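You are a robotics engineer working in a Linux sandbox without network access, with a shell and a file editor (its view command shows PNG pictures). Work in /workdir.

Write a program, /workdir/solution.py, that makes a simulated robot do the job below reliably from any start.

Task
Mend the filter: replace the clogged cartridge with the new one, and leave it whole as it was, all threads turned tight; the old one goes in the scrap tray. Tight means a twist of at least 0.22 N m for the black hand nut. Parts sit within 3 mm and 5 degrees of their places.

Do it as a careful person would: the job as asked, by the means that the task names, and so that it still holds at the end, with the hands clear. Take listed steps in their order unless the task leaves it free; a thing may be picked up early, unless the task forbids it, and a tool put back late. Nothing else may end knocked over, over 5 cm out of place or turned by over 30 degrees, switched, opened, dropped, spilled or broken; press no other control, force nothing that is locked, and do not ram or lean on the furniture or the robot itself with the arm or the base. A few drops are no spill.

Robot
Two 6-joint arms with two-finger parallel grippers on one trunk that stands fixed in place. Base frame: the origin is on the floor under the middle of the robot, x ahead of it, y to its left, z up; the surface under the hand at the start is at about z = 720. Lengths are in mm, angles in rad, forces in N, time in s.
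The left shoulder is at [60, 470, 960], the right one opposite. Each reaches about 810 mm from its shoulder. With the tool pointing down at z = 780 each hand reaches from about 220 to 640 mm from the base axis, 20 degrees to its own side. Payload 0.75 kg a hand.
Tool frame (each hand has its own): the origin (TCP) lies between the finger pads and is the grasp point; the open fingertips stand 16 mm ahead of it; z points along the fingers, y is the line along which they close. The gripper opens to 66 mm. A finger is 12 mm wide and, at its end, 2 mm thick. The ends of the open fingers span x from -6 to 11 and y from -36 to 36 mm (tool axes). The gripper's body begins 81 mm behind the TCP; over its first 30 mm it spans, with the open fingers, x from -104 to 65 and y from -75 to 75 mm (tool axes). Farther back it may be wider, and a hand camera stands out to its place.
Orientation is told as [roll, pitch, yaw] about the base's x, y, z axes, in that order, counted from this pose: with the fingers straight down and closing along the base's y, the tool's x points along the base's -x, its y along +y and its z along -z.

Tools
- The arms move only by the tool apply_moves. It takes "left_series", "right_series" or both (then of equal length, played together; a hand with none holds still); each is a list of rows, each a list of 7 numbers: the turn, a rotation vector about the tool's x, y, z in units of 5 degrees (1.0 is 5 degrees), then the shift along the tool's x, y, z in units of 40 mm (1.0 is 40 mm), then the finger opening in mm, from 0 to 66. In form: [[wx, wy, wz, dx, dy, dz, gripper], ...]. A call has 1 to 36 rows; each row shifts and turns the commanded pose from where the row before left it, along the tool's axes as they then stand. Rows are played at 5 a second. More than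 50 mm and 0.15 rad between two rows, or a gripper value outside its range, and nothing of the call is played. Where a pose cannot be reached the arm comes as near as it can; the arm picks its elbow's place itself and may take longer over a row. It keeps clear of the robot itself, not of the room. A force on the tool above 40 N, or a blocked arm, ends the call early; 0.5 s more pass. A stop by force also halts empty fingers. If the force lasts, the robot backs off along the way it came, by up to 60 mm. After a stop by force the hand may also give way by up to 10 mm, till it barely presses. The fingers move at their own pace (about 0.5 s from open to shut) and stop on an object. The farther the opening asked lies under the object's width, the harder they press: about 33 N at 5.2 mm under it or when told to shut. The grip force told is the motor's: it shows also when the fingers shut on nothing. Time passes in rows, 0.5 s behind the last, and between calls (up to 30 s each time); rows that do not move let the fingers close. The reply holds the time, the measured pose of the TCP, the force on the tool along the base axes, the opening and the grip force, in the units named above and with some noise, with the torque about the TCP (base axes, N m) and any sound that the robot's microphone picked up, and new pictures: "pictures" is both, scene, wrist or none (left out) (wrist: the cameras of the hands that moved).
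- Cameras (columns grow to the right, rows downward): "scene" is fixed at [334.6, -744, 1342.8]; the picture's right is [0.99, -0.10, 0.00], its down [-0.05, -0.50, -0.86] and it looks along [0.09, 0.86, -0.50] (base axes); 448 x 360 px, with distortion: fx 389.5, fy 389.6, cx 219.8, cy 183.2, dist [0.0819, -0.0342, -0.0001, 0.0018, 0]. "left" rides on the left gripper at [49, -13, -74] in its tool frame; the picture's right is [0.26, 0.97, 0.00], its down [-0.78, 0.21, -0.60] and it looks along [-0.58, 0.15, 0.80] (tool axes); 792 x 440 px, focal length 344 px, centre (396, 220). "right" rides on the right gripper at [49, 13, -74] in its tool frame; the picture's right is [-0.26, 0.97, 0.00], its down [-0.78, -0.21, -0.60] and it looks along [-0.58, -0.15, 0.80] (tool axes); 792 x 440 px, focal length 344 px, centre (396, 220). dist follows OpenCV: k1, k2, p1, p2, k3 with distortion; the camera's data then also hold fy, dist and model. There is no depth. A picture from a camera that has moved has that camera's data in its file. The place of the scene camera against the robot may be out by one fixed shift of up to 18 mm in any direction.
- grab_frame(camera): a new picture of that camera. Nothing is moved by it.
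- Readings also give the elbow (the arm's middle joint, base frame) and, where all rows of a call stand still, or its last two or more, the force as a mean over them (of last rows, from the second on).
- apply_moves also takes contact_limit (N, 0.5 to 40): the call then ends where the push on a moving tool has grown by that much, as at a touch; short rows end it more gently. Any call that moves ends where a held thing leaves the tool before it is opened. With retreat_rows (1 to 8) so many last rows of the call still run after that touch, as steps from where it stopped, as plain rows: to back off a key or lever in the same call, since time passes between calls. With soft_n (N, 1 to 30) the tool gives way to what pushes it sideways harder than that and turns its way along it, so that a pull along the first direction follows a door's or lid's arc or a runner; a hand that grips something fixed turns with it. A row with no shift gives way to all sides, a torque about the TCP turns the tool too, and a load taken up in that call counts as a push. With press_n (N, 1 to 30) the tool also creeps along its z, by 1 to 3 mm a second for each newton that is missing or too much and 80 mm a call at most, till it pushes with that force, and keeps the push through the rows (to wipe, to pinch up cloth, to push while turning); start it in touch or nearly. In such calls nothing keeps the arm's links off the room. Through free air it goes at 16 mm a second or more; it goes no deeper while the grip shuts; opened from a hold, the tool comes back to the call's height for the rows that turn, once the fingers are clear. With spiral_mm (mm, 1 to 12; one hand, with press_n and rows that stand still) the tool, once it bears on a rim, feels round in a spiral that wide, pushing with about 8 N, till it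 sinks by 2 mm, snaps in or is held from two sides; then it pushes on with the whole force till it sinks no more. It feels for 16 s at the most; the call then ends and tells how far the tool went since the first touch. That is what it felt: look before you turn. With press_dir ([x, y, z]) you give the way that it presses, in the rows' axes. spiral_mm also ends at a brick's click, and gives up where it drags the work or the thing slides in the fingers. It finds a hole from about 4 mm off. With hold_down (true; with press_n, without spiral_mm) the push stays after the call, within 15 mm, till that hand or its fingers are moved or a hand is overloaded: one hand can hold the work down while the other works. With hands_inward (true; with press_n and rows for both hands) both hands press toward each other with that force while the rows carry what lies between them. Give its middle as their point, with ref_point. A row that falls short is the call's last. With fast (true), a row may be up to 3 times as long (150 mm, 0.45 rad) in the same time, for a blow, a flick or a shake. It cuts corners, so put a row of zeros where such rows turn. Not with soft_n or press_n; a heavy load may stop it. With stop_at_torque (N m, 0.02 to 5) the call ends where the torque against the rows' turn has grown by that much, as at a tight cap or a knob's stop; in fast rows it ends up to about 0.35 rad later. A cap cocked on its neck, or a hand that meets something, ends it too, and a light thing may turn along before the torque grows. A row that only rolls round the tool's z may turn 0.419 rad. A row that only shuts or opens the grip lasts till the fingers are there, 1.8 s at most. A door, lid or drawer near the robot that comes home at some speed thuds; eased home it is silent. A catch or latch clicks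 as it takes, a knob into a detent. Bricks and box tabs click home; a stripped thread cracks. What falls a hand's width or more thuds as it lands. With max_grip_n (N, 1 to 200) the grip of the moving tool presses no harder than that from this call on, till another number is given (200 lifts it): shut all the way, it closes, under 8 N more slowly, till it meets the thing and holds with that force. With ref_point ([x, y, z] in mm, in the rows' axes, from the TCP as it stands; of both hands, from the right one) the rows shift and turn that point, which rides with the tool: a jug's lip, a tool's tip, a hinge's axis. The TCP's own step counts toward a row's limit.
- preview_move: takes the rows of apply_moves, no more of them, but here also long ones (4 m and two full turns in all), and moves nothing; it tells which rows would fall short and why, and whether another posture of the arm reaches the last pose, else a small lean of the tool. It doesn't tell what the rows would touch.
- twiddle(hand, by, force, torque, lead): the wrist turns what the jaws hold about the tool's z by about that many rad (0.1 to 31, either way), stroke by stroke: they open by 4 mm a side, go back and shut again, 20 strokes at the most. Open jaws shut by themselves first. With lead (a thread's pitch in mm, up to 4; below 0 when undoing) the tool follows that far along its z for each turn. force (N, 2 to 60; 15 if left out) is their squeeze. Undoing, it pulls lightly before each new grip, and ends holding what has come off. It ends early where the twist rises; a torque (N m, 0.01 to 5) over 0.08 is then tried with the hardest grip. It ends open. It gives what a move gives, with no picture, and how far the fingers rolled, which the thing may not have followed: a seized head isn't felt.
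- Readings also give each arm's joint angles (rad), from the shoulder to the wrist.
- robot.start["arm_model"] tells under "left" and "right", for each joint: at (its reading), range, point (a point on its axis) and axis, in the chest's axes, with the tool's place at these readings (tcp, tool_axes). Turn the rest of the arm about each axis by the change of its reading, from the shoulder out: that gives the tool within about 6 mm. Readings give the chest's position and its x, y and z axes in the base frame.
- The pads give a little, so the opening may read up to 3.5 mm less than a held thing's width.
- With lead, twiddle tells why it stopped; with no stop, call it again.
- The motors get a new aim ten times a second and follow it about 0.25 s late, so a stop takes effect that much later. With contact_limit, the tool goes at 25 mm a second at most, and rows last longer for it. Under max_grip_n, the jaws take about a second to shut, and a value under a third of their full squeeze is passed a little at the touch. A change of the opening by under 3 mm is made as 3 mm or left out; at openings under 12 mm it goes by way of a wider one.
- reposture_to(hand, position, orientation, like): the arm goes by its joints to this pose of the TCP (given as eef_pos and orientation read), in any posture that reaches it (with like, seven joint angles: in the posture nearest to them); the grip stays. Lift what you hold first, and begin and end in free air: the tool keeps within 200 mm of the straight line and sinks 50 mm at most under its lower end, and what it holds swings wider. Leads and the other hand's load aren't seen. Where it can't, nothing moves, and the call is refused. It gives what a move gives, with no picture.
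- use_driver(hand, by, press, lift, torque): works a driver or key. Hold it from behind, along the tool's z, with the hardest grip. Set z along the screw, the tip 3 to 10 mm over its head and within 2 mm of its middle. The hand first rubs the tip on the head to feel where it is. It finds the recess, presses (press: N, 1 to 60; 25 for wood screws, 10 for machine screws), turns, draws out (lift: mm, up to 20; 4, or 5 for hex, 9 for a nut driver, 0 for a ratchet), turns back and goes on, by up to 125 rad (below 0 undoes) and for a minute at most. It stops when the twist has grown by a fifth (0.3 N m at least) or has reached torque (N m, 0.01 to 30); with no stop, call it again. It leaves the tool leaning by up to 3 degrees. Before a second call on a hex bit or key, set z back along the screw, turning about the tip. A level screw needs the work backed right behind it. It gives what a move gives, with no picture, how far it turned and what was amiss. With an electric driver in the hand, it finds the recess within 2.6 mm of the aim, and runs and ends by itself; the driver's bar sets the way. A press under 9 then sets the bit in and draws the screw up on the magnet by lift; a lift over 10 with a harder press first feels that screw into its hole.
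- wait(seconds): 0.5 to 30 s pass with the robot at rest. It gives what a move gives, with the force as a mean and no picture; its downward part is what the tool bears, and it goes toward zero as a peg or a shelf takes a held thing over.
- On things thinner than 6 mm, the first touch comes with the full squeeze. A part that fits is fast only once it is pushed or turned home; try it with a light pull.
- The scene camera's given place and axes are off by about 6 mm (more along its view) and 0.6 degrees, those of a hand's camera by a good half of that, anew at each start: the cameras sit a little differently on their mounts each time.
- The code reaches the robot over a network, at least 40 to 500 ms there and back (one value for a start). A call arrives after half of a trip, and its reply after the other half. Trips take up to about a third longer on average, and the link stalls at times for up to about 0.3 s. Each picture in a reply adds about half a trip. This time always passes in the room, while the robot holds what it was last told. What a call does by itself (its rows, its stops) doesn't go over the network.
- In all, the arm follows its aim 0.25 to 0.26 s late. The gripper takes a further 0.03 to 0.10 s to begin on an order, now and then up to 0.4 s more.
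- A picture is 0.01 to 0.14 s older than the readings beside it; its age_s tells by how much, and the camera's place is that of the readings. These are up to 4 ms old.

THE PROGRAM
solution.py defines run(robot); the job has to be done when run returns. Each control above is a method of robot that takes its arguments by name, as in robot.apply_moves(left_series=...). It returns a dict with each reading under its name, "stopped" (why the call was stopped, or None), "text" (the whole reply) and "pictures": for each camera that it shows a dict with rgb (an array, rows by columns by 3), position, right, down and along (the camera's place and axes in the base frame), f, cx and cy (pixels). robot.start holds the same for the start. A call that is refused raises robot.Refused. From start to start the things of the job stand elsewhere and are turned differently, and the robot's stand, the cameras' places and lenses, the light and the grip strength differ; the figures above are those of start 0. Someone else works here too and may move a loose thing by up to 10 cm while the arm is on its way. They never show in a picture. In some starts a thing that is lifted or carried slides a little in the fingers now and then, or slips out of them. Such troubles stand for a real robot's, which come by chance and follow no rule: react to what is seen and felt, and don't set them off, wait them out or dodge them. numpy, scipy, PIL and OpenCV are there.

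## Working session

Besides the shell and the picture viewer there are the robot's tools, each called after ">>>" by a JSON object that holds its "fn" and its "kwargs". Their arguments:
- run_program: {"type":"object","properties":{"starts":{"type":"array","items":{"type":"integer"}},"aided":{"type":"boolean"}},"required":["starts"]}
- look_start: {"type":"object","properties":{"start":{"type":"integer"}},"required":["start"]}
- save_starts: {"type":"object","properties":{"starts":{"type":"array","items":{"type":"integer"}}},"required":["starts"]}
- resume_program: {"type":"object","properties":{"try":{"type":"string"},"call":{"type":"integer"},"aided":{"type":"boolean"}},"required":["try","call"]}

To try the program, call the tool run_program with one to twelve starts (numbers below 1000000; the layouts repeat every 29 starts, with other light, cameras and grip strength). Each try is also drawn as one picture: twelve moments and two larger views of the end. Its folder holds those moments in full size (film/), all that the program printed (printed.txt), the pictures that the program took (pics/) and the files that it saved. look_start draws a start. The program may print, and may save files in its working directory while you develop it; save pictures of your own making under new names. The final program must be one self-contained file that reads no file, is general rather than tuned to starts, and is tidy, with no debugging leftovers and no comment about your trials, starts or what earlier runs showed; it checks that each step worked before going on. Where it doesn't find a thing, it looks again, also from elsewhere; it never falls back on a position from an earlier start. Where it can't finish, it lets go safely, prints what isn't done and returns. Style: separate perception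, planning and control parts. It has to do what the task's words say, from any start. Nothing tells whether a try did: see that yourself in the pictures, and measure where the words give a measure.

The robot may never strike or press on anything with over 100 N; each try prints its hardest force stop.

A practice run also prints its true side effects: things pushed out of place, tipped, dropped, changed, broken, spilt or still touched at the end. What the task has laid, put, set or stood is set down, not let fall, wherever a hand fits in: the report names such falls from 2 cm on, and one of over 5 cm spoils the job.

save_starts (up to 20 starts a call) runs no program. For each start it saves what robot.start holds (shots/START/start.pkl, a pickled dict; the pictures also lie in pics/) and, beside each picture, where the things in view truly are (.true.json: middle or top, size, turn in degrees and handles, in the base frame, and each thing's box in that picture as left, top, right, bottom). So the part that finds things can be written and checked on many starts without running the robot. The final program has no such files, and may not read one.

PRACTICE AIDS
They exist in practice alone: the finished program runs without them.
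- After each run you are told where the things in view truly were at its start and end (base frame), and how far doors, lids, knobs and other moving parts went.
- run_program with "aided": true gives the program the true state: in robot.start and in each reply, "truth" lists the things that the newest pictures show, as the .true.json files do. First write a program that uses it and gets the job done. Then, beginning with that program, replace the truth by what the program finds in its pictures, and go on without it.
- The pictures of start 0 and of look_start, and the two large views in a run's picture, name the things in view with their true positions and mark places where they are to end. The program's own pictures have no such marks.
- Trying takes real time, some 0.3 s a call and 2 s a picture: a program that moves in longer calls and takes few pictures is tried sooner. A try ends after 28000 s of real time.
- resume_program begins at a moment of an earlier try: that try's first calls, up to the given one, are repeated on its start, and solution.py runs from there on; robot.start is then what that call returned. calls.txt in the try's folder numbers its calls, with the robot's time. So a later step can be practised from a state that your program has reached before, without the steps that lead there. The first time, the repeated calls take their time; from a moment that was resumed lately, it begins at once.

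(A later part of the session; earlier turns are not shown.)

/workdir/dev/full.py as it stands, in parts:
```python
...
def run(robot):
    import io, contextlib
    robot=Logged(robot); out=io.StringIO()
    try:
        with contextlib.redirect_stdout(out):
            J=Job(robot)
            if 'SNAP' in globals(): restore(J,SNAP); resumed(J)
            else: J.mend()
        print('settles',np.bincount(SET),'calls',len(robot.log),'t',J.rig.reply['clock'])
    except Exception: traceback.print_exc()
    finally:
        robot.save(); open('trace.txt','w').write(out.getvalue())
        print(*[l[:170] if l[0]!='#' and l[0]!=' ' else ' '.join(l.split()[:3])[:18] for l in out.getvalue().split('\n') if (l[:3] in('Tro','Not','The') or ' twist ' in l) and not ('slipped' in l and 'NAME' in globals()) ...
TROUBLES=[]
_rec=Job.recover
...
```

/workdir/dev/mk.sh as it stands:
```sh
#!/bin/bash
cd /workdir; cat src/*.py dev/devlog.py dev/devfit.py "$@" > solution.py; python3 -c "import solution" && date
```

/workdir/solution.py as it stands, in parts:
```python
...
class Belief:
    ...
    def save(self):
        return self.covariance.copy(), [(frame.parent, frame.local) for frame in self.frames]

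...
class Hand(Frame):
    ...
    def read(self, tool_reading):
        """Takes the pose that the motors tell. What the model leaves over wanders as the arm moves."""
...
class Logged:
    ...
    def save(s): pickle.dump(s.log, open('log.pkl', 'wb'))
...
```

View /workdir/runs/058_start4019/film.png

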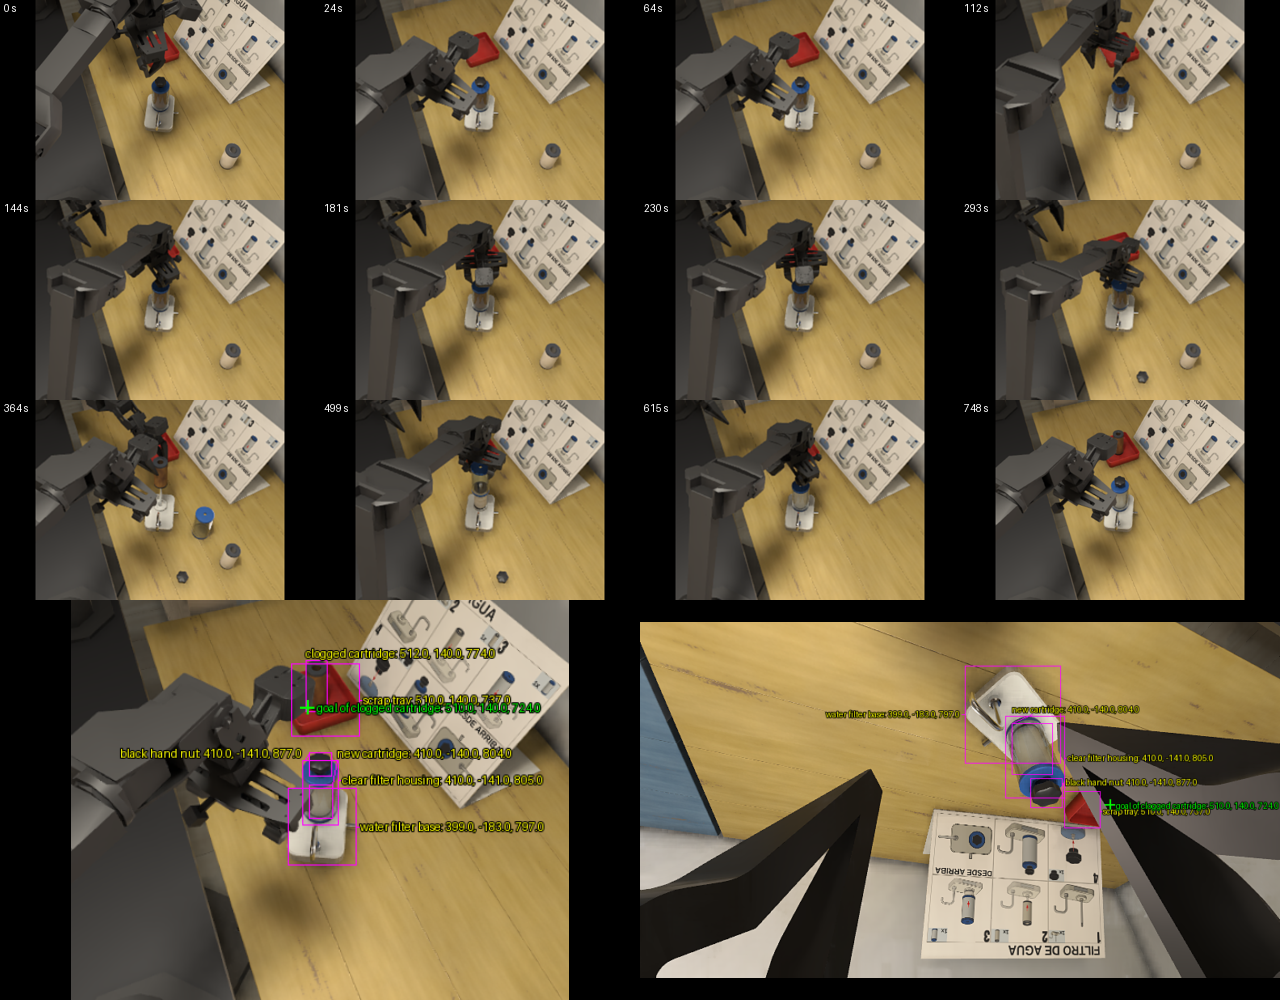

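```bash
cd /workdir; python3 - <<'E'
s=open('dev/full.py').read()
s=s.replace("robot.save(); open('trace.txt','w').write(out.getvalue())","open('trace.txt','w').write(out.getvalue())\n        try: robot.save()\n        except Exception as e: print('log not saved',e)")
open('dev/full.py','w').write(s)
E
dev/mk.sh dev/snapdata.py dev/full.py dev/exp.py; python3 -m py_compile solution.py && echo ok; cat src/72_handling.py
```

```text
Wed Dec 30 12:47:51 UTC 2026
ok


# ======================================================================================
# The job, part 2: taking things and standing them somewhere
# ======================================================================================

NUDGED = spread((1.0, 1.0, 0), (0, 0, 0.02))
SIDE_STEPS = np.array([(0, 0), (0, 0), (2, 0), (-2, 0), (0, 2), (0, -2), (3, 3), (-3, 3), (-3, -3), (3, -3)])

# The stretches of its way down the rod, in heights above its seat, on which a part can catch.
NARROWS = {"new cartridge": ((130, 106), (26, -12)), "housing": ((134, 92), (24, -12)), "nut": ((10, -12),)}


class Handling(Looking):
    def watch(self, arm, point):
        """Has the other hand look at what this one does, leaving it room to swing round."""
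        return self.look_at(self.other(arm), point, 330, 0.42, margin=75)

    def holder(self, thing):
        return self.arms[thing.parent.name] if isinstance(thing.parent, Hand) else None

    def withdraw(self, arm):
        """Gets a hand out from among the things, with what it holds."""
        arm.synchronise()
        load, tool = self.scene.load(arm.hand), arm.hand.pose()
        if load:
            arm.move(within_reach(arm.hand, raised(tool, max(0.0, CARRY_LEVEL - load.position()[2]))), 15)
        else:
            arm.fingers(66)
            if tool[2, 3] < CARRY_LEVEL + 40:
                arm.move(within_reach(arm.hand, backed(tool, 70)), 15)

    # ---- taking ----

    def approach(self, arm, thing, tool, opening):
        """Brings the fingers to a thing, checking on the way. False if the thing has moved meanwhile."""
        planned, entry, centre = thing.pose(), entry_depth(thing), UP * GRIP_HEIGHT[thing.name]

        def shift():
            return apply(thing.pose(), centre) - apply(planned, centre)

        def aim(back):
            return backed(pose(shift()) @ tool, back)

        self.rest(self.other(arm))
        arm.command_known = False
        for back in (entry + 65, entry):
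            if back > entry and self.planner.clearance(arm.hand, [within_reach(arm.hand, aim(back))]) < 8:
                continue
            self.travel(arm, within_reach(arm.hand, aim(back)))
            if thing not in self.look(arm):
                raise Lost(self.scene.root(thing), "is not seen")
            if np.linalg.norm(shift()) > 12 or lean(inverse(planned) @ thing.pose()) > 0.12:
                return False
        if opening != arm.opening:
            arm.fingers(opening)
        arm.settle(aim(entry - 2), 1.3, 4)
        arm.move(aim(entry - 24), 10)
        if not arm.settle(aim(entry - 24), 2, 4, tries=3):
            raise Trouble(f"the fingers do not go round the {thing.name}")
        arm.move(aim(0), 10)
        arm.settle(aim(0), 1.3, 2.5, tries=3)
        if arm.error(aim(0))[2] > 4 or np.hypot(*arm.error(aim(0))[:2]) > 4:
            raise Trouble(f"the fingers do not get down to their grip on the {thing.name}")
        return True

    def reach(self, thing, choose, opening=66.0):
        """Brings a hand to a thing, as choose() plans it for where it stands. Returns the arm and the plan."""
        for _ in range(4):
            choice = choose()
            if choice is None:
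                raise Lost(self.scene.root(thing), "cannot be reached where it seems to be")
            if self.approach(self.arms[choice[0].name], thing, choice[1], opening):
                return self.arms[choice[0].name], choice
        raise Lost(self.scene.root(thing), "does not stay in its place")

    def grip(self, arm, thing):
        if abs(arm.fingers(0) - WIDTH[thing.name]) > (6 if thing.toppled() else 3.5):
            raise Lost(thing, "is not where the fingers have sought it")

    def lift(self, arm, thing):
        """Draws a gripped thing straight out of its place; or, if the filter would come along, leaves it there."""
        place, start, standing, foot = place_of(thing), arm.hand.pose(), thing.local, self.base.position()
        thing.taken_lying = thing.toppled()
        held = inverse(start) @ thing.pose()
        held[1, 3] -= apply(held, UP * GRIP_HEIGHT[thing.name])[1]  # the pads have centred it
        thing.reset(arm.hand, held, spread(1.0, (0.015, 0.015, 0.03)))
        heights, sags = ((10, 22), (8, 5)) if thing is self.nut else ((20, 42), (26, 18))
        for height in heights if place.on_rod else ():
            arm.move(raised(start, height), 4, free=False)
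            self.base.loosen(NUDGED)
            sag = sags[0] if self.base in self.look(self.other(arm)) else sags[1]
            if arm.error(start)[2] < height - sag or np.linalg.norm(self.base.position() - foot) > 4:
                arm.move(start, 4, free=False)
                thing.reset(self.base, standing, spread(0.5, (0.002, 0.002, 0.05)))
                return False
        arm.move(raised(start, place.headroom()), 15)
        self.look(arm)
        return True

    def nudge(self, thing):
        """Pushes a toppled thing some way out of a place where it cannot be taken, and finds it again."""
        arm, (_, start, end) = self.reach(thing, lambda: self.planner.nudging(thing), opening=0.0)
        arm.move(pose(arm.error(start)) @ end, 6, free=False)
        thing.local = pose((end - start)[:3, 3] * [0.5, 0.5, 0]) @ thing.local
        arm.move(within_reach(arm.hand, raised(arm.hand.pose(), 50)))
        arm.fingers(66)
        self.scene.forget(thing)
        self.find([thing])

    def take(self, thing, onward=None):
        """Takes a thing; if that can be, in a grasp with which it can be stood at the place. Returns the arm."""
        def choose():
            if thing.toppled():
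                return self.planner.tipping(thing, onward)
            return self.planner.grasp(thing, place_of(thing), onward) or self.planner.relaying(thing, onward)

        for _ in range(6):
            if not thing.toppled() or choose():
                break
            self.nudge(thing)
        arm, _ = self.reach(thing, choose)
        if thing.parent is self.base:
            self.watch(arm, thing.position() + UP * 60)
        self.grip(arm, thing)
        if not self.lift(arm, thing):
            raise Trouble(f"the {thing.name} does not come off")
        return arm

    def fetch(self, thing, place):
        """Gets a thing into a hand that can stand it at the place, by way of the table if need be."""
        for _ in range(6):
            arm = self.holder(thing) or self.take(thing, place)
            if self.planner.suits(arm.hand, thing, place):
                return arm
            self.park(arm, thing, place)
        raise Trouble(f"the place for the {thing.name} cannot be reached")

    # ---- standing ----

    def standing(self, thing, place, height=0.0, aside=(0, 0)):
        """The tool pose, turned least from the present one, that has the held thing in its posture over the place."""
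        posture = place.posture(thing, inverse(thing.local))
        frame = pose(place.position() + np.r_[aside, height], righted(thing.pose() @ inverse(posture)))
        return frame @ posture @ inverse(thing.local)

    def hover(self, arm, thing, place):
        """Moves a held thing to the carrying level over a place."""
        tool = self.planner.placing(arm.hand, thing, place)[1]
        if tool is None:
            raise Trouble(f"the place for the {thing.name} cannot be reached")
        self.rest(self.other(arm))
        above = within_reach(arm.hand, raised(tool, CARRY_LEVEL - place.position()[2]))
        self.go(arm, self.planner.way_over(arm.hand, thing, above))

    def carry(self, arm, thing, place):
        """Carries a held thing to above a place, and makes sure that the place is still there."""
        for _ in range(4):
            planned = place.position()
            self.hover(arm, thing, place)
            seen = self.look(arm)
            if thing.taken_lying and thing not in seen:
                raise Lost(thing, "does not show as it was gripped")
            if place.on_rod or place.support and place.support not in seen:
                seen += self.watch(arm, planned + UP * (100 if place.on_rod else 30))
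            if place.support and place.support not in seen:
                raise Lost(place.support, "is not seen")
            if np.linalg.norm(place.position() - planned) < 10:
                return
        raise Lost(place.support, "does not stay in its place")

    def line_up(self, arm, thing, place, height, aside):
        """Holds a thing upright at a height over its place on the rod, as both cameras see it."""
        arm.move(self.standing(thing, place, height, aside), 12)
        for _ in range(4):
            thing.loosen(spread(0.4, 0.004))
            if self.base not in self.look(arm) + self.look(self.other(arm)):
                raise Lost(self.base, "is not seen")
            tool, foot = self.standing(thing, place, height, aside), thing.local[:3, 3]
            far = np.hypot(*arm.error(tool, foot)[:2]) > 2.5 or lean(thing.pose()) > 0.03
            if arm.settle(tool, 0.9, 2.5, foot) and not far:
                return

    def height_over(self, arm, thing, place):
        """How far a held thing is above its place on the rod, as the other hand sees it."""
        thing.loosen(spread((0.5, 0.5, 2.0), 0.004))
        self.base.loosen(NUDGED)
        self.look(arm)
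        self.look(self.other(arm))
        return thing.position()[2] - place.position()[2]

    def mount(self, arm, thing, place, proof=lambda: True):
        """Lets a held thing down the rod until it bears on its place; where it catches, tries a little to each side.

        The thing has to show at the right height, and to stand any further proof.
        """
        for top, bottom in NARROWS[thing.name]:
            for aside in SIDE_STEPS:
                self.line_up(arm, thing, place, top, aside)
                stopped = arm.lower(self.standing(thing, place, bottom, aside), -bottom, 9 if bottom > 0 else 4.5)
                if not stopped and bottom > 0 or stopped and abs(self.height_over(arm, thing, place)) < 2 and proof():
                    break
            else:
                raise Lost(thing, "does not go home")

    def set_down(self, arm, thing, place):
        """Lets a held thing down until the table or the tray bears it."""
        arm.move(self.standing(thing, place, 45))
        self.look(arm)
        arm.move(self.standing(thing, place, 7), 10)
        if not arm.lower(self.standing(thing, place, -20), 20) or arm.error(self.standing(thing, place))[2] > 14:
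            raise Lost(thing, "does not come to stand")

    def leave(self, thing, place):
        """From now on a held thing is reckoned as standing at the place."""
        frame = self.standing(thing, place) @ thing.local
        frame[:2, 3] = thing.position()[:2]
        if place.support:
            sigma = spread((1, 1, 0.5) if place.on_rod else (2, 2, 0), (0, 0, 0.05))
            thing.reset(place.support, inverse(place.support.pose()) @ frame, sigma)
        else:
            thing.reset(None, frame)
            thing.loosen_on_table(2, 0.05)
        thing.disturbed &= place.support is None

    def let_go(self, arm, thing):
        """Opens the fingers, draws them off a thing and checks that it has stayed."""
        arm.relax()
        arm.fingers(66)
        arm.move(within_reach(arm.hand, backed(arm.hand.pose(), entry_depth(thing) + 6)), 15)
        if thing not in self.look(arm):
            raise Lost(self.scene.root(thing), "is not seen")

    def put(self, arm, thing, place):
        self.carry(arm, thing, place)
        (self.mount if place.on_rod else self.set_down)(arm, thing, place)
        self.leave(thing, place)
        self.let_go(arm, thing)

    def free_spot(self, arm, thing, onward=None):
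        spot = self.planner.parking(arm.hand, thing, onward) or self.planner.parking(arm.hand, thing)
        if spot is None:
            raise Trouble(f"there is no free place for the {thing.name}")
        return spot

    def park(self, arm, thing, onward=None):
        """Puts a held thing on a free spot of the table, from which it can be brought to the onward place."""
        self.put(arm, thing, self.free_spot(arm, thing, onward))

    def lay_down(self, arm, thing):
        """Lets a thing that may sit askew in the fingers down onto the table by touch alone, to be taken anew."""
        spot = self.free_spot(arm, thing)
        self.hover(arm, thing, spot)
        tool = self.standing(thing, spot)
        lowest = min(apply(tool, part.points)[:, 2].min() for part in hand_parts(66.0))
        arm.move(raised(tool, TABLE + thing.height + 10 - tool[2, 3]))
        arm.lower(raised(tool, TABLE + 4 - lowest), 0)
        self.scene.forget(thing)
        arm.relax()
        self.withdraw(arm)

    def shift_filter(self, shifts):
        """Slides the filter by one of the shifts that shifts() offers, held low so that it does not tip."""
        arm, (_, _, shift) = self.reach(self.base, lambda: self.planner.shifting(shifts()))
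        self.grip(arm, self.base)
        start = arm.hand.pose()
        try:
            arm.move(pose(shift) @ start, 4, free=False)
        finally:
            self.shifted += arm.error(start) * [1, 1, 0]
            self.base.local = pose(arm.error(start) * [1, 1, 0]) @ self.base.local
            self.base.loosen(spread((5, 5, 0), (0, 0, 0.05)))
        reckoned = self.base.position()
        self.let_go(arm, self.base)
        self.shifted += self.base.position() - reckoned
```

>>> {"fn": "resume_program", "kwargs": {"try": "049_start4019", "call": 309, "aided": true}}

```text
start 4019: the program ran to its end; ended at 793 s after 171 calls; force stops 0; side effects: none; picture: runs/059_start4019/film.png
truly, at the start (base frame, mm): water filter base middle [401.0, -185.0, 797.0], turned -116.0 degrees; new cartridge middle [536.0, -413.0, 770.0], turned 149.0 degrees; clear filter housing middle [412.0, -143.0, 805.0], turned -116.0 degrees; black hand nut middle [412.0, -143.0, 877.0], turned -116.0 degrees; clogged cartridge middle [412.0, -143.0, 804.0], turned -116.0 degrees; filter scrap top [510.0, 140.0, 724.0], turned -87.0 degrees; scrap tray middle [510.0, 140.0, 737.0], turned -87.0 degrees
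truly, at the end (base frame, mm): water filter base middle [395.0, -179.0, 797.0], turned -120.0 degrees; new cartridge middle [409.0, -137.0, 804.0], turned 178.0 degrees; clear filter housing middle [409.0, -137.0, 805.0], turned -124.0 degrees; black hand nut middle [409.0, -138.0, 877.0], turned 26.0 degrees; clogged cartridge middle [512.0, 140.0, 774.0], turned -167.0 degrees; filter scrap top [510.0, 140.0, 724.0], turned -87.0 degrees; scrap tray middle [510.0, 140.0, 737.0], turned -87.0 degrees
settles [1 7 4] calls 172 t 792.6
log not saved Can't get local object 'resumed.<locals>.f2.<locals>.val'
The height 2.9 | The before off [3.0, 0.0] z 874.0 t1 base [402.0, -185.0, 797.0] y-116.0 t0 | The stroke sunk -0.2 False off [4.0, -5.0] z 889.0 t1 base [402.0, -185.0, 797.0] y-116.0 t0 | The height 2.7 | The before off [-2.0, -5.0] z 874.0 t1 base [402.0, -185.0, 797.0] y-116.0 t0 | The stroke sunk -0.1 False off [-6.0, -4.0] z 889.0 t1 base [402.0, -185.0, 797.0] y-116.0 t0 | The height 0.5 | The before off [-1.0, -1.0] z 870.0 t6 base [401.0, -185.0, 797.0] y-116.0 t0 | The stroke sunk 0.2 False off [-2.0, -3.0] z 889.0 t4 base [401.0, -184.0, 797.0] y-115.0 t0 | The height -0.1 | The before off [0.0, -1.0] z 871.0 t0 base [401.0, -183.0, 797.0] y-115.0 t0 | The stroke sunk 2.8 True off [0.0, 0.0] z 870.0 t0 base [398.0, -181.0, 797.0] y-116.0 t0 | #164 twist 0.49 | The step fit_nut | The step put_back | The step clear_hands
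AT []
```

```bash
cd /workdir; cat src/*.py > solution.py; python3 -m py_compile solution.py && echo compiled; awk 'length>120' solution.py | wc -l; wc -l solution.py; grep -nE "open\(|pickle|truth|print\(" solution.py; python3 -m pyflakes solution.py 2>&1 | head; cp solution.py bak/final_1230f.py; rm -rf bak/src_1230f; cp -r src bak/src_1230f; md5sum solution.py
```

```text
compiled
0
2250 solution.py
2210:                print(f"Trouble: {error}")
2225:                print(f"Trouble in getting the {arm.side} hand clear: {error}")
2246:        print("Not done: " + "; ".join(undone) + "." if undone else "The filter is mended.")
python3.13: No module named pyflakes
9340b96b6ab4c6e45fae3391ce02e9df  solution.py
```

>>> {"fn": "run_program", "kwargs": {"starts": [600124,600125,600126,600127,600128,600129,600130,600131,600132,600133,600134,600135]}}

```text
start 600124: the program ran to its end; ended at 777 s after 417 calls; force stops 0; side effects: none; picture: runs/060_start600124/film.png
truly, at the start (base frame, mm): water filter base middle [456.0, -157.0, 797.0], turned -98.0 degrees; new cartridge middle [687.0, -171.0, 770.0], turned 7.0 degrees; clear filter housing middle [454.0, -113.0, 805.0], turned -98.0 degrees; black hand nut middle [454.0, -113.0, 877.0], turned -98.0 degrees; clogged cartridge middle [454.0, -113.0, 804.0], turned -98.0 degrees; filter scrap top [610.0, 140.0, 724.0], turned -87.0 degrees
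truly, at the end (base frame, mm): water filter base middle [445.0, -151.0, 797.0], turned -101.0 degrees; new cartridge middle [445.0, -108.0, 804.0], turned 103.0 degrees; clear filter housing middle [444.0, -108.0, 805.0], turned -107.0 degrees; black hand nut middle [445.0, -107.0, 877.0], turned 77.0 degrees; clogged cartridge middle [613.0, 141.0, 774.0], turned -70.0 degrees; filter scrap top [610.0, 140.0, 724.0], turned -87.0 degrees
The filter is mended.

start 600125: the program ran to its end; ended at 700 s after 417 calls; force stops 0; side effects: none; picture: runs/060_start600125/film.png
truly, at the start (base frame, mm): water filter base middle [367.0, -34.0, 797.0], turned -77.0 degrees; new cartridge middle [504.0, -272.0, 770.0], turned -164.0 degrees; clear filter housing middle [349.0, 5.0, 805.0], turned -77.0 degrees; black hand nut middle [349.0, 5.0, 877.0], turned -77.0 degrees; clogged cartridge middle [349.0, 5.0, 804.0], turned -77.0 degrees; filter scrap top [560.0, 190.0, 724.0], turned -87.0 degrees; scrap tray middle [560.0, 190.0, 737.0], turned -87.0 degrees
truly, at the end (base frame, mm): water filter base middle [364.0, -33.0, 797.0], turned -76.0 degrees; new cartridge middle [344.0, 7.0, 804.0], turned -130.0 degrees; clear filter housing middle [345.0, 6.0, 805.0], turned -80.0 degrees; black hand nut middle [345.0, 6.0, 877.0], turned 84.0 degrees; clogged cartridge middle [564.0, 191.0, 774.0], turned -50.0 degrees; filter scrap top [560.0, 190.0, 724.0], turned -87.0 degrees
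The filter is mended.

start 600126: the program ran to its end; ended at 777 s after 447 calls; force stops 0; side effects: none; picture: runs/060_start600126/film.png
truly, at the start (base frame, mm): water filter base middle [504.0, -175.0, 797.0], turned -76.0 degrees; new cartridge middle [315.0, -67.0, 770.0], turned 46.0 degrees; clear filter housing middle [485.0, -136.0, 805.0], turned -76.0 degrees; black hand nut middle [485.0, -136.0, 877.0], turned -76.0 degrees; clogged cartridge middle [485.0, -136.0, 804.0], turned -76.0 degrees; filter scrap top [560.0, 190.0, 724.0], turned -87.0 degrees; scrap tray middle [560.0, 190.0, 737.0], turned -87.0 degrees
truly, at the end (base frame, mm): water filter base middle [500.0, -173.0, 797.0], turned -72.0 degrees; new cartridge middle [479.0, -135.0, 804.0], turned 37.0 degrees; clear filter housing middle [479.0, -136.0, 805.0], turned -79.0 degrees; black hand nut middle [478.0, -135.0, 877.0], turned 91.0 degrees; clogged cartridge middle [562.0, 190.0, 774.0], turned -40.0 degrees; filter scrap top [560.0, 190.0, 724.0], turned -87.0 degrees
Trouble: the housing is not seen
The filter is mended.

start 600127: the program ran to its end; ended at 901 s after 474 calls; force stops 0; side effects: none; picture: runs/060_start600127/film.png
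truly, at the start (base frame, mm): water filter base middle [436.0, -91.0, 797.0], turned -118.0 degrees; new cartridge middle [578.0, -118.0, 770.0], turned 101.0 degrees; clear filter housing middle [448.0, -49.0, 805.0], turned -118.0 degrees; black hand nut middle [448.0, -49.0, 877.0], turned -118.0 degrees; clogged cartridge middle [448.0, -49.0, 804.0], turned -118.0 degrees; filter scrap top [610.0, 140.0, 724.0], turned -87.0 degrees; scrap tray middle [610.0, 140.0, 737.0], turned -87.0 degrees
truly, at the end (base frame, mm): water filter base middle [432.0, -93.0, 797.0], turned -121.0 degrees; new cartridge middle [447.0, -52.0, 804.0], turned 112.0 degrees; clear filter housing middle [447.0, -52.0, 805.0], turned -137.0 degrees; black hand nut middle [447.0, -52.0, 877.0], turned 9.0 degrees; clogged cartridge middle [615.0, 140.0, 774.0], turned -91.0 degrees; filter scrap top [610.0, 140.0, 724.0], turned -87.0 degrees
Trouble: the nut is not seen
The filter is mended.

start 600128: the program ran to its end; ended at 685 s after 402 calls; force stops 0; side effects: none; picture: runs/060_start600128/film.png
truly, at the start (base frame, mm): water filter base middle [434.0, 51.0, 797.0], turned -76.0 degrees; new cartridge middle [611.0, -107.0, 770.0], turned -146.0 degrees; clear filter housing middle [415.0, 91.0, 805.0], turned -76.0 degrees; black hand nut middle [415.0, 91.0, 877.0], turned -76.0 degrees; clogged cartridge middle [415.0, 91.0, 804.0], turned -76.0 degrees; filter scrap top [610.0, 240.0, 724.0], turned -87.0 degrees; scrap tray middle [610.0, 240.0, 737.0], turned -87.0 degrees
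truly, at the end (base frame, mm): water filter base middle [434.0, 53.0, 797.0], turned -80.0 degrees; new cartridge middle [418.0, 93.0, 804.0], turned -130.0 degrees; clear filter housing middle [418.0, 93.0, 805.0], turned -81.0 degrees; black hand nut middle [418.0, 93.0, 877.0], turned 58.0 degrees; clogged cartridge middle [609.0, 241.0, 774.0], turned -53.0 degrees; filter scrap top [610.0, 240.0, 724.0], turned -87.0 degrees
The filter is mended.

start 600129: the program ran to its end; ended at 693 s after 404 calls; force stops 0; side effects: none; picture: runs/060_start600129/film.png
truly, at the start (base frame, mm): water filter base middle [388.0, -73.0, 797.0], turned -86.0 degrees; new cartridge middle [464.0, -263.0, 770.0], turned -143.0 degrees; clear filter housing middle [376.0, -31.0, 805.0], turned -86.0 degrees; black hand nut middle [376.0, -31.0, 877.0], turned -86.0 degrees; clogged cartridge middle [376.0, -31.0, 804.0], turned -86.0 degrees; filter scrap top [560.0, 140.0, 724.0], turned -87.0 degrees; scrap tray middle [560.0, 140.0, 737.0], turned -87.0 degrees
truly, at the end (base frame, mm): water filter base middle [388.0, -76.0, 797.0], turned -85.0 degrees; new cartridge middle [375.0, -35.0, 804.0], turned -136.0 degrees; clear filter housing middle [375.0, -35.0, 805.0], turned -84.0 degrees; black hand nut middle [375.0, -35.0, 877.0], turned 108.0 degrees; clogged cartridge middle [561.0, 140.0, 774.0], turned -40.0 degrees; filter scrap top [560.0, 140.0, 724.0], turned -87.0 degrees
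The filter is mended.

start 600130: the program ran to its end; ended at 707 s after 405 calls; force stops 0; side effects: none; picture: runs/060_start600130/film.png
truly, at the start (base frame, mm): water filter base middle [434.0, 21.0, 797.0], turned -98.0 degrees; new cartridge middle [541.0, -156.0, 770.0], turned -56.0 degrees; clear filter housing middle [432.0, 65.0, 805.0], turned -98.0 degrees; black hand nut middle [432.0, 65.0, 877.0], turned -98.0 degrees; clogged cartridge middle [432.0, 65.0, 804.0], turned -98.0 degrees; filter scrap top [560.0, 290.0, 724.0], turned -87.0 degrees
truly, at the end (base frame, mm): water filter base middle [434.0, 24.0, 797.0], turned -105.0 degrees; new cartridge middle [436.0, 68.0, 804.0], turned -32.0 degrees; clear filter housing middle [437.0, 67.0, 805.0], turned -105.0 degrees; black hand nut middle [436.0, 67.0, 877.0], turned 57.0 degrees; clogged cartridge middle [561.0, 290.0, 774.0], turned -69.0 degrees; scrap tray middle [560.0, 290.0, 737.0], turned -87.0 degrees
The filter is mended.

start 600131: the program ran to its end; ended at 896 s after 466 calls; force stops 0; side effects: none; picture: runs/060_start600131/film.png
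truly, at the start (base frame, mm): water filter base middle [511.0, 73.0, 797.0], turned -122.0 degrees; new cartridge middle [413.0, -91.0, 770.0], turned -1.0 degrees; clear filter housing middle [526.0, 114.0, 805.0], turned -122.0 degrees; black hand nut middle [526.0, 114.0, 877.0], turned -122.0 degrees; clogged cartridge middle [526.0, 114.0, 804.0], turned -122.0 degrees; filter scrap top [610.0, 290.0, 724.0], turned -87.0 degrees
truly, at the end (base frame, mm): water filter base middle [507.0, 77.0, 797.0], turned -121.0 degrees; new cartridge middle [521.0, 118.0, 804.0], turned 3.0 degrees; clear filter housing middle [521.0, 117.0, 805.0], turned -108.0 degrees; black hand nut middle [521.0, 118.0, 877.0], turned 70.0 degrees; clogged cartridge middle [614.0, 290.0, 774.0], turned -67.0 degrees; filter scrap top [610.0, 290.0, 724.0], turned -87.0 degrees
Trouble: the housing has slipped out of the fingers
The filter is mended.

start 600132: the program ran to its end; ended at 757 s after 445 calls; force stops 0; side effects: none; picture: runs/060_start600132/film.png
truly, at the start (base frame, mm): water filter base middle [465.0, 19.0, 797.0], turned -78.0 degrees; new cartridge middle [453.0, -216.0, 770.0], turned -22.0 degrees; clear filter housing middle [447.0, 59.0, 805.0], turned -78.0 degrees; black hand nut middle [447.0, 59.0, 877.0], turned -78.0 degrees; clogged cartridge middle [447.0, 59.0, 804.0], turned -78.0 degrees; filter scrap top [510.0, 290.0, 724.0], turned -87.0 degrees; scrap tray middle [510.0, 290.0, 737.0], turned -87.0 degrees
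truly, at the end (base frame, mm): water filter base middle [461.0, 22.0, 797.0], turned -79.0 degrees; new cartridge middle [444.0, 63.0, 804.0], turned -117.0 degrees; clear filter housing middle [444.0, 63.0, 805.0], turned -86.0 degrees; black hand nut middle [444.0, 62.0, 877.0], turned 103.0 degrees; clogged cartridge middle [515.0, 290.0, 774.0], turned -60.0 degrees; filter scrap top [510.0, 290.0, 724.0], turned -87.0 degrees; scrap tray middle [510.0, 290.0, 737.0], turned -87.0 degrees
The filter is mended.

start 600133: the program ran to its end; ended at 794 s after 441 calls; force stops 0; side effects: none; picture: runs/060_start600133/film.png
truly, at the start (base frame, mm): water filter base middle [396.0, 8.0, 797.0], turned -113.0 degrees; new cartridge middle [539.0, -143.0, 770.0], turned 178.0 degrees; clear filter housing middle [405.0, 50.0, 805.0], turned -113.0 degrees; black hand nut middle [405.0, 50.0, 877.0], turned -113.0 degrees; clogged cartridge middle [405.0, 50.0, 804.0], turned -113.0 degrees; filter scrap top [510.0, 240.0, 724.0], turned -87.0 degrees; scrap tray middle [510.0, 240.0, 737.0], turned -87.0 degrees
truly, at the end (base frame, mm): water filter base middle [397.0, 8.0, 797.0], turned -116.0 degrees; new cartridge middle [408.0, 50.0, 804.0], turned -159.0 degrees; clear filter housing middle [408.0, 50.0, 805.0], turned -125.0 degrees; black hand nut middle [408.0, 50.0, 877.0], turned 22.0 degrees; clogged cartridge middle [513.0, 240.0, 774.0], turned -79.0 degrees; filter scrap top [510.0, 240.0, 724.0], turned -87.0 degrees; scrap tray middle [510.0, 240.0, 737.0], turned -87.0 degrees
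The filter is mended.

start 600134: the program ran to its end; ended at 683 s after 387 calls; force stops 0; side effects: none; picture: runs/060_start600134/film.png
truly, at the start (base frame, mm): water filter base middle [425.0, -204.0, 797.0], turned -60.0 degrees; new cartridge middle [616.0, -230.0, 770.0], turned -1.0 degrees; clear filter housing middle [396.0, -172.0, 805.0], turned -60.0 degrees; black hand nut middle [396.0, -172.0, 877.0], turned -60.0 degrees; clogged cartridge middle [396.0, -172.0, 804.0], turned -60.0 degrees; filter scrap top [560.0, 140.0, 724.0], turned -87.0 degrees; scrap tray middle [560.0, 140.0, 737.0], turned -87.0 degrees
truly, at the end (base frame, mm): water filter base middle [424.0, -204.0, 797.0], turned -59.0 degrees; new cartridge middle [394.0, -173.0, 804.0], turned 35.0 degrees; clear filter housing middle [394.0, -173.0, 805.0], turned -57.0 degrees; black hand nut middle [394.0, -173.0, 877.0], turned 60.0 degrees; clogged cartridge middle [565.0, 140.0, 774.0], turned 18.0 degrees
The filter is mended.

start 600135: the program ran to its end; ended at 559 s after 309 calls; force stops 0; side effects: none; picture: runs/060_start600135/film.png
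truly, at the start (base frame, mm): water filter base middle [440.0, -132.0, 797.0], turned -73.0 degrees; new cartridge middle [688.0, -212.0, 770.0], turned 33.0 degrees; clear filter housing middle [419.0, -94.0, 805.0], turned -73.0 degrees; black hand nut middle [419.0, -94.0, 877.0], turned -73.0 degrees; clogged cartridge middle [419.0, -94.0, 804.0], turned -73.0 degrees; filter scrap top [610.0, 190.0, 724.0], turned -87.0 degrees; scrap tray middle [610.0, 190.0, 737.0], turned -87.0 degrees
truly, at the end (base frame, mm): water filter base middle [450.0, -131.0, 797.0], turned -65.0 degrees; new cartridge middle [688.0, -212.0, 770.0], turned 33.0 degrees; clear filter housing middle [543.0, -287.0, 779.0], turned -79.0 degrees; black hand nut middle [414.0, -348.0, 733.0], turned -58.0 degrees; clogged cartridge middle [612.0, 188.0, 774.0], turned -35.0 degrees; filter scrap top [610.0, 190.0, 724.0], turned -87.0 degrees
Trouble: the new cartridge cannot be reached where it seems to be
Trouble: the new cartridge cannot be reached where it seems to be
Trouble: the new cartridge cannot be reached where it seems to be
Trouble: the new cartridge cannot be reached where it seems to be
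Trouble: the new cartridge cannot be reached where it seems to be
Trouble: the new cartridge cannot be reached where it seems to be
Trouble: the new cartridge cannot be reached where it seems to be
Trouble: the new cartridge cannot be reached where it seems to be
Not done: put the new cartridge in; put the housing on; do the nut up tight; put the filter back in its place; get the hands clear.
```

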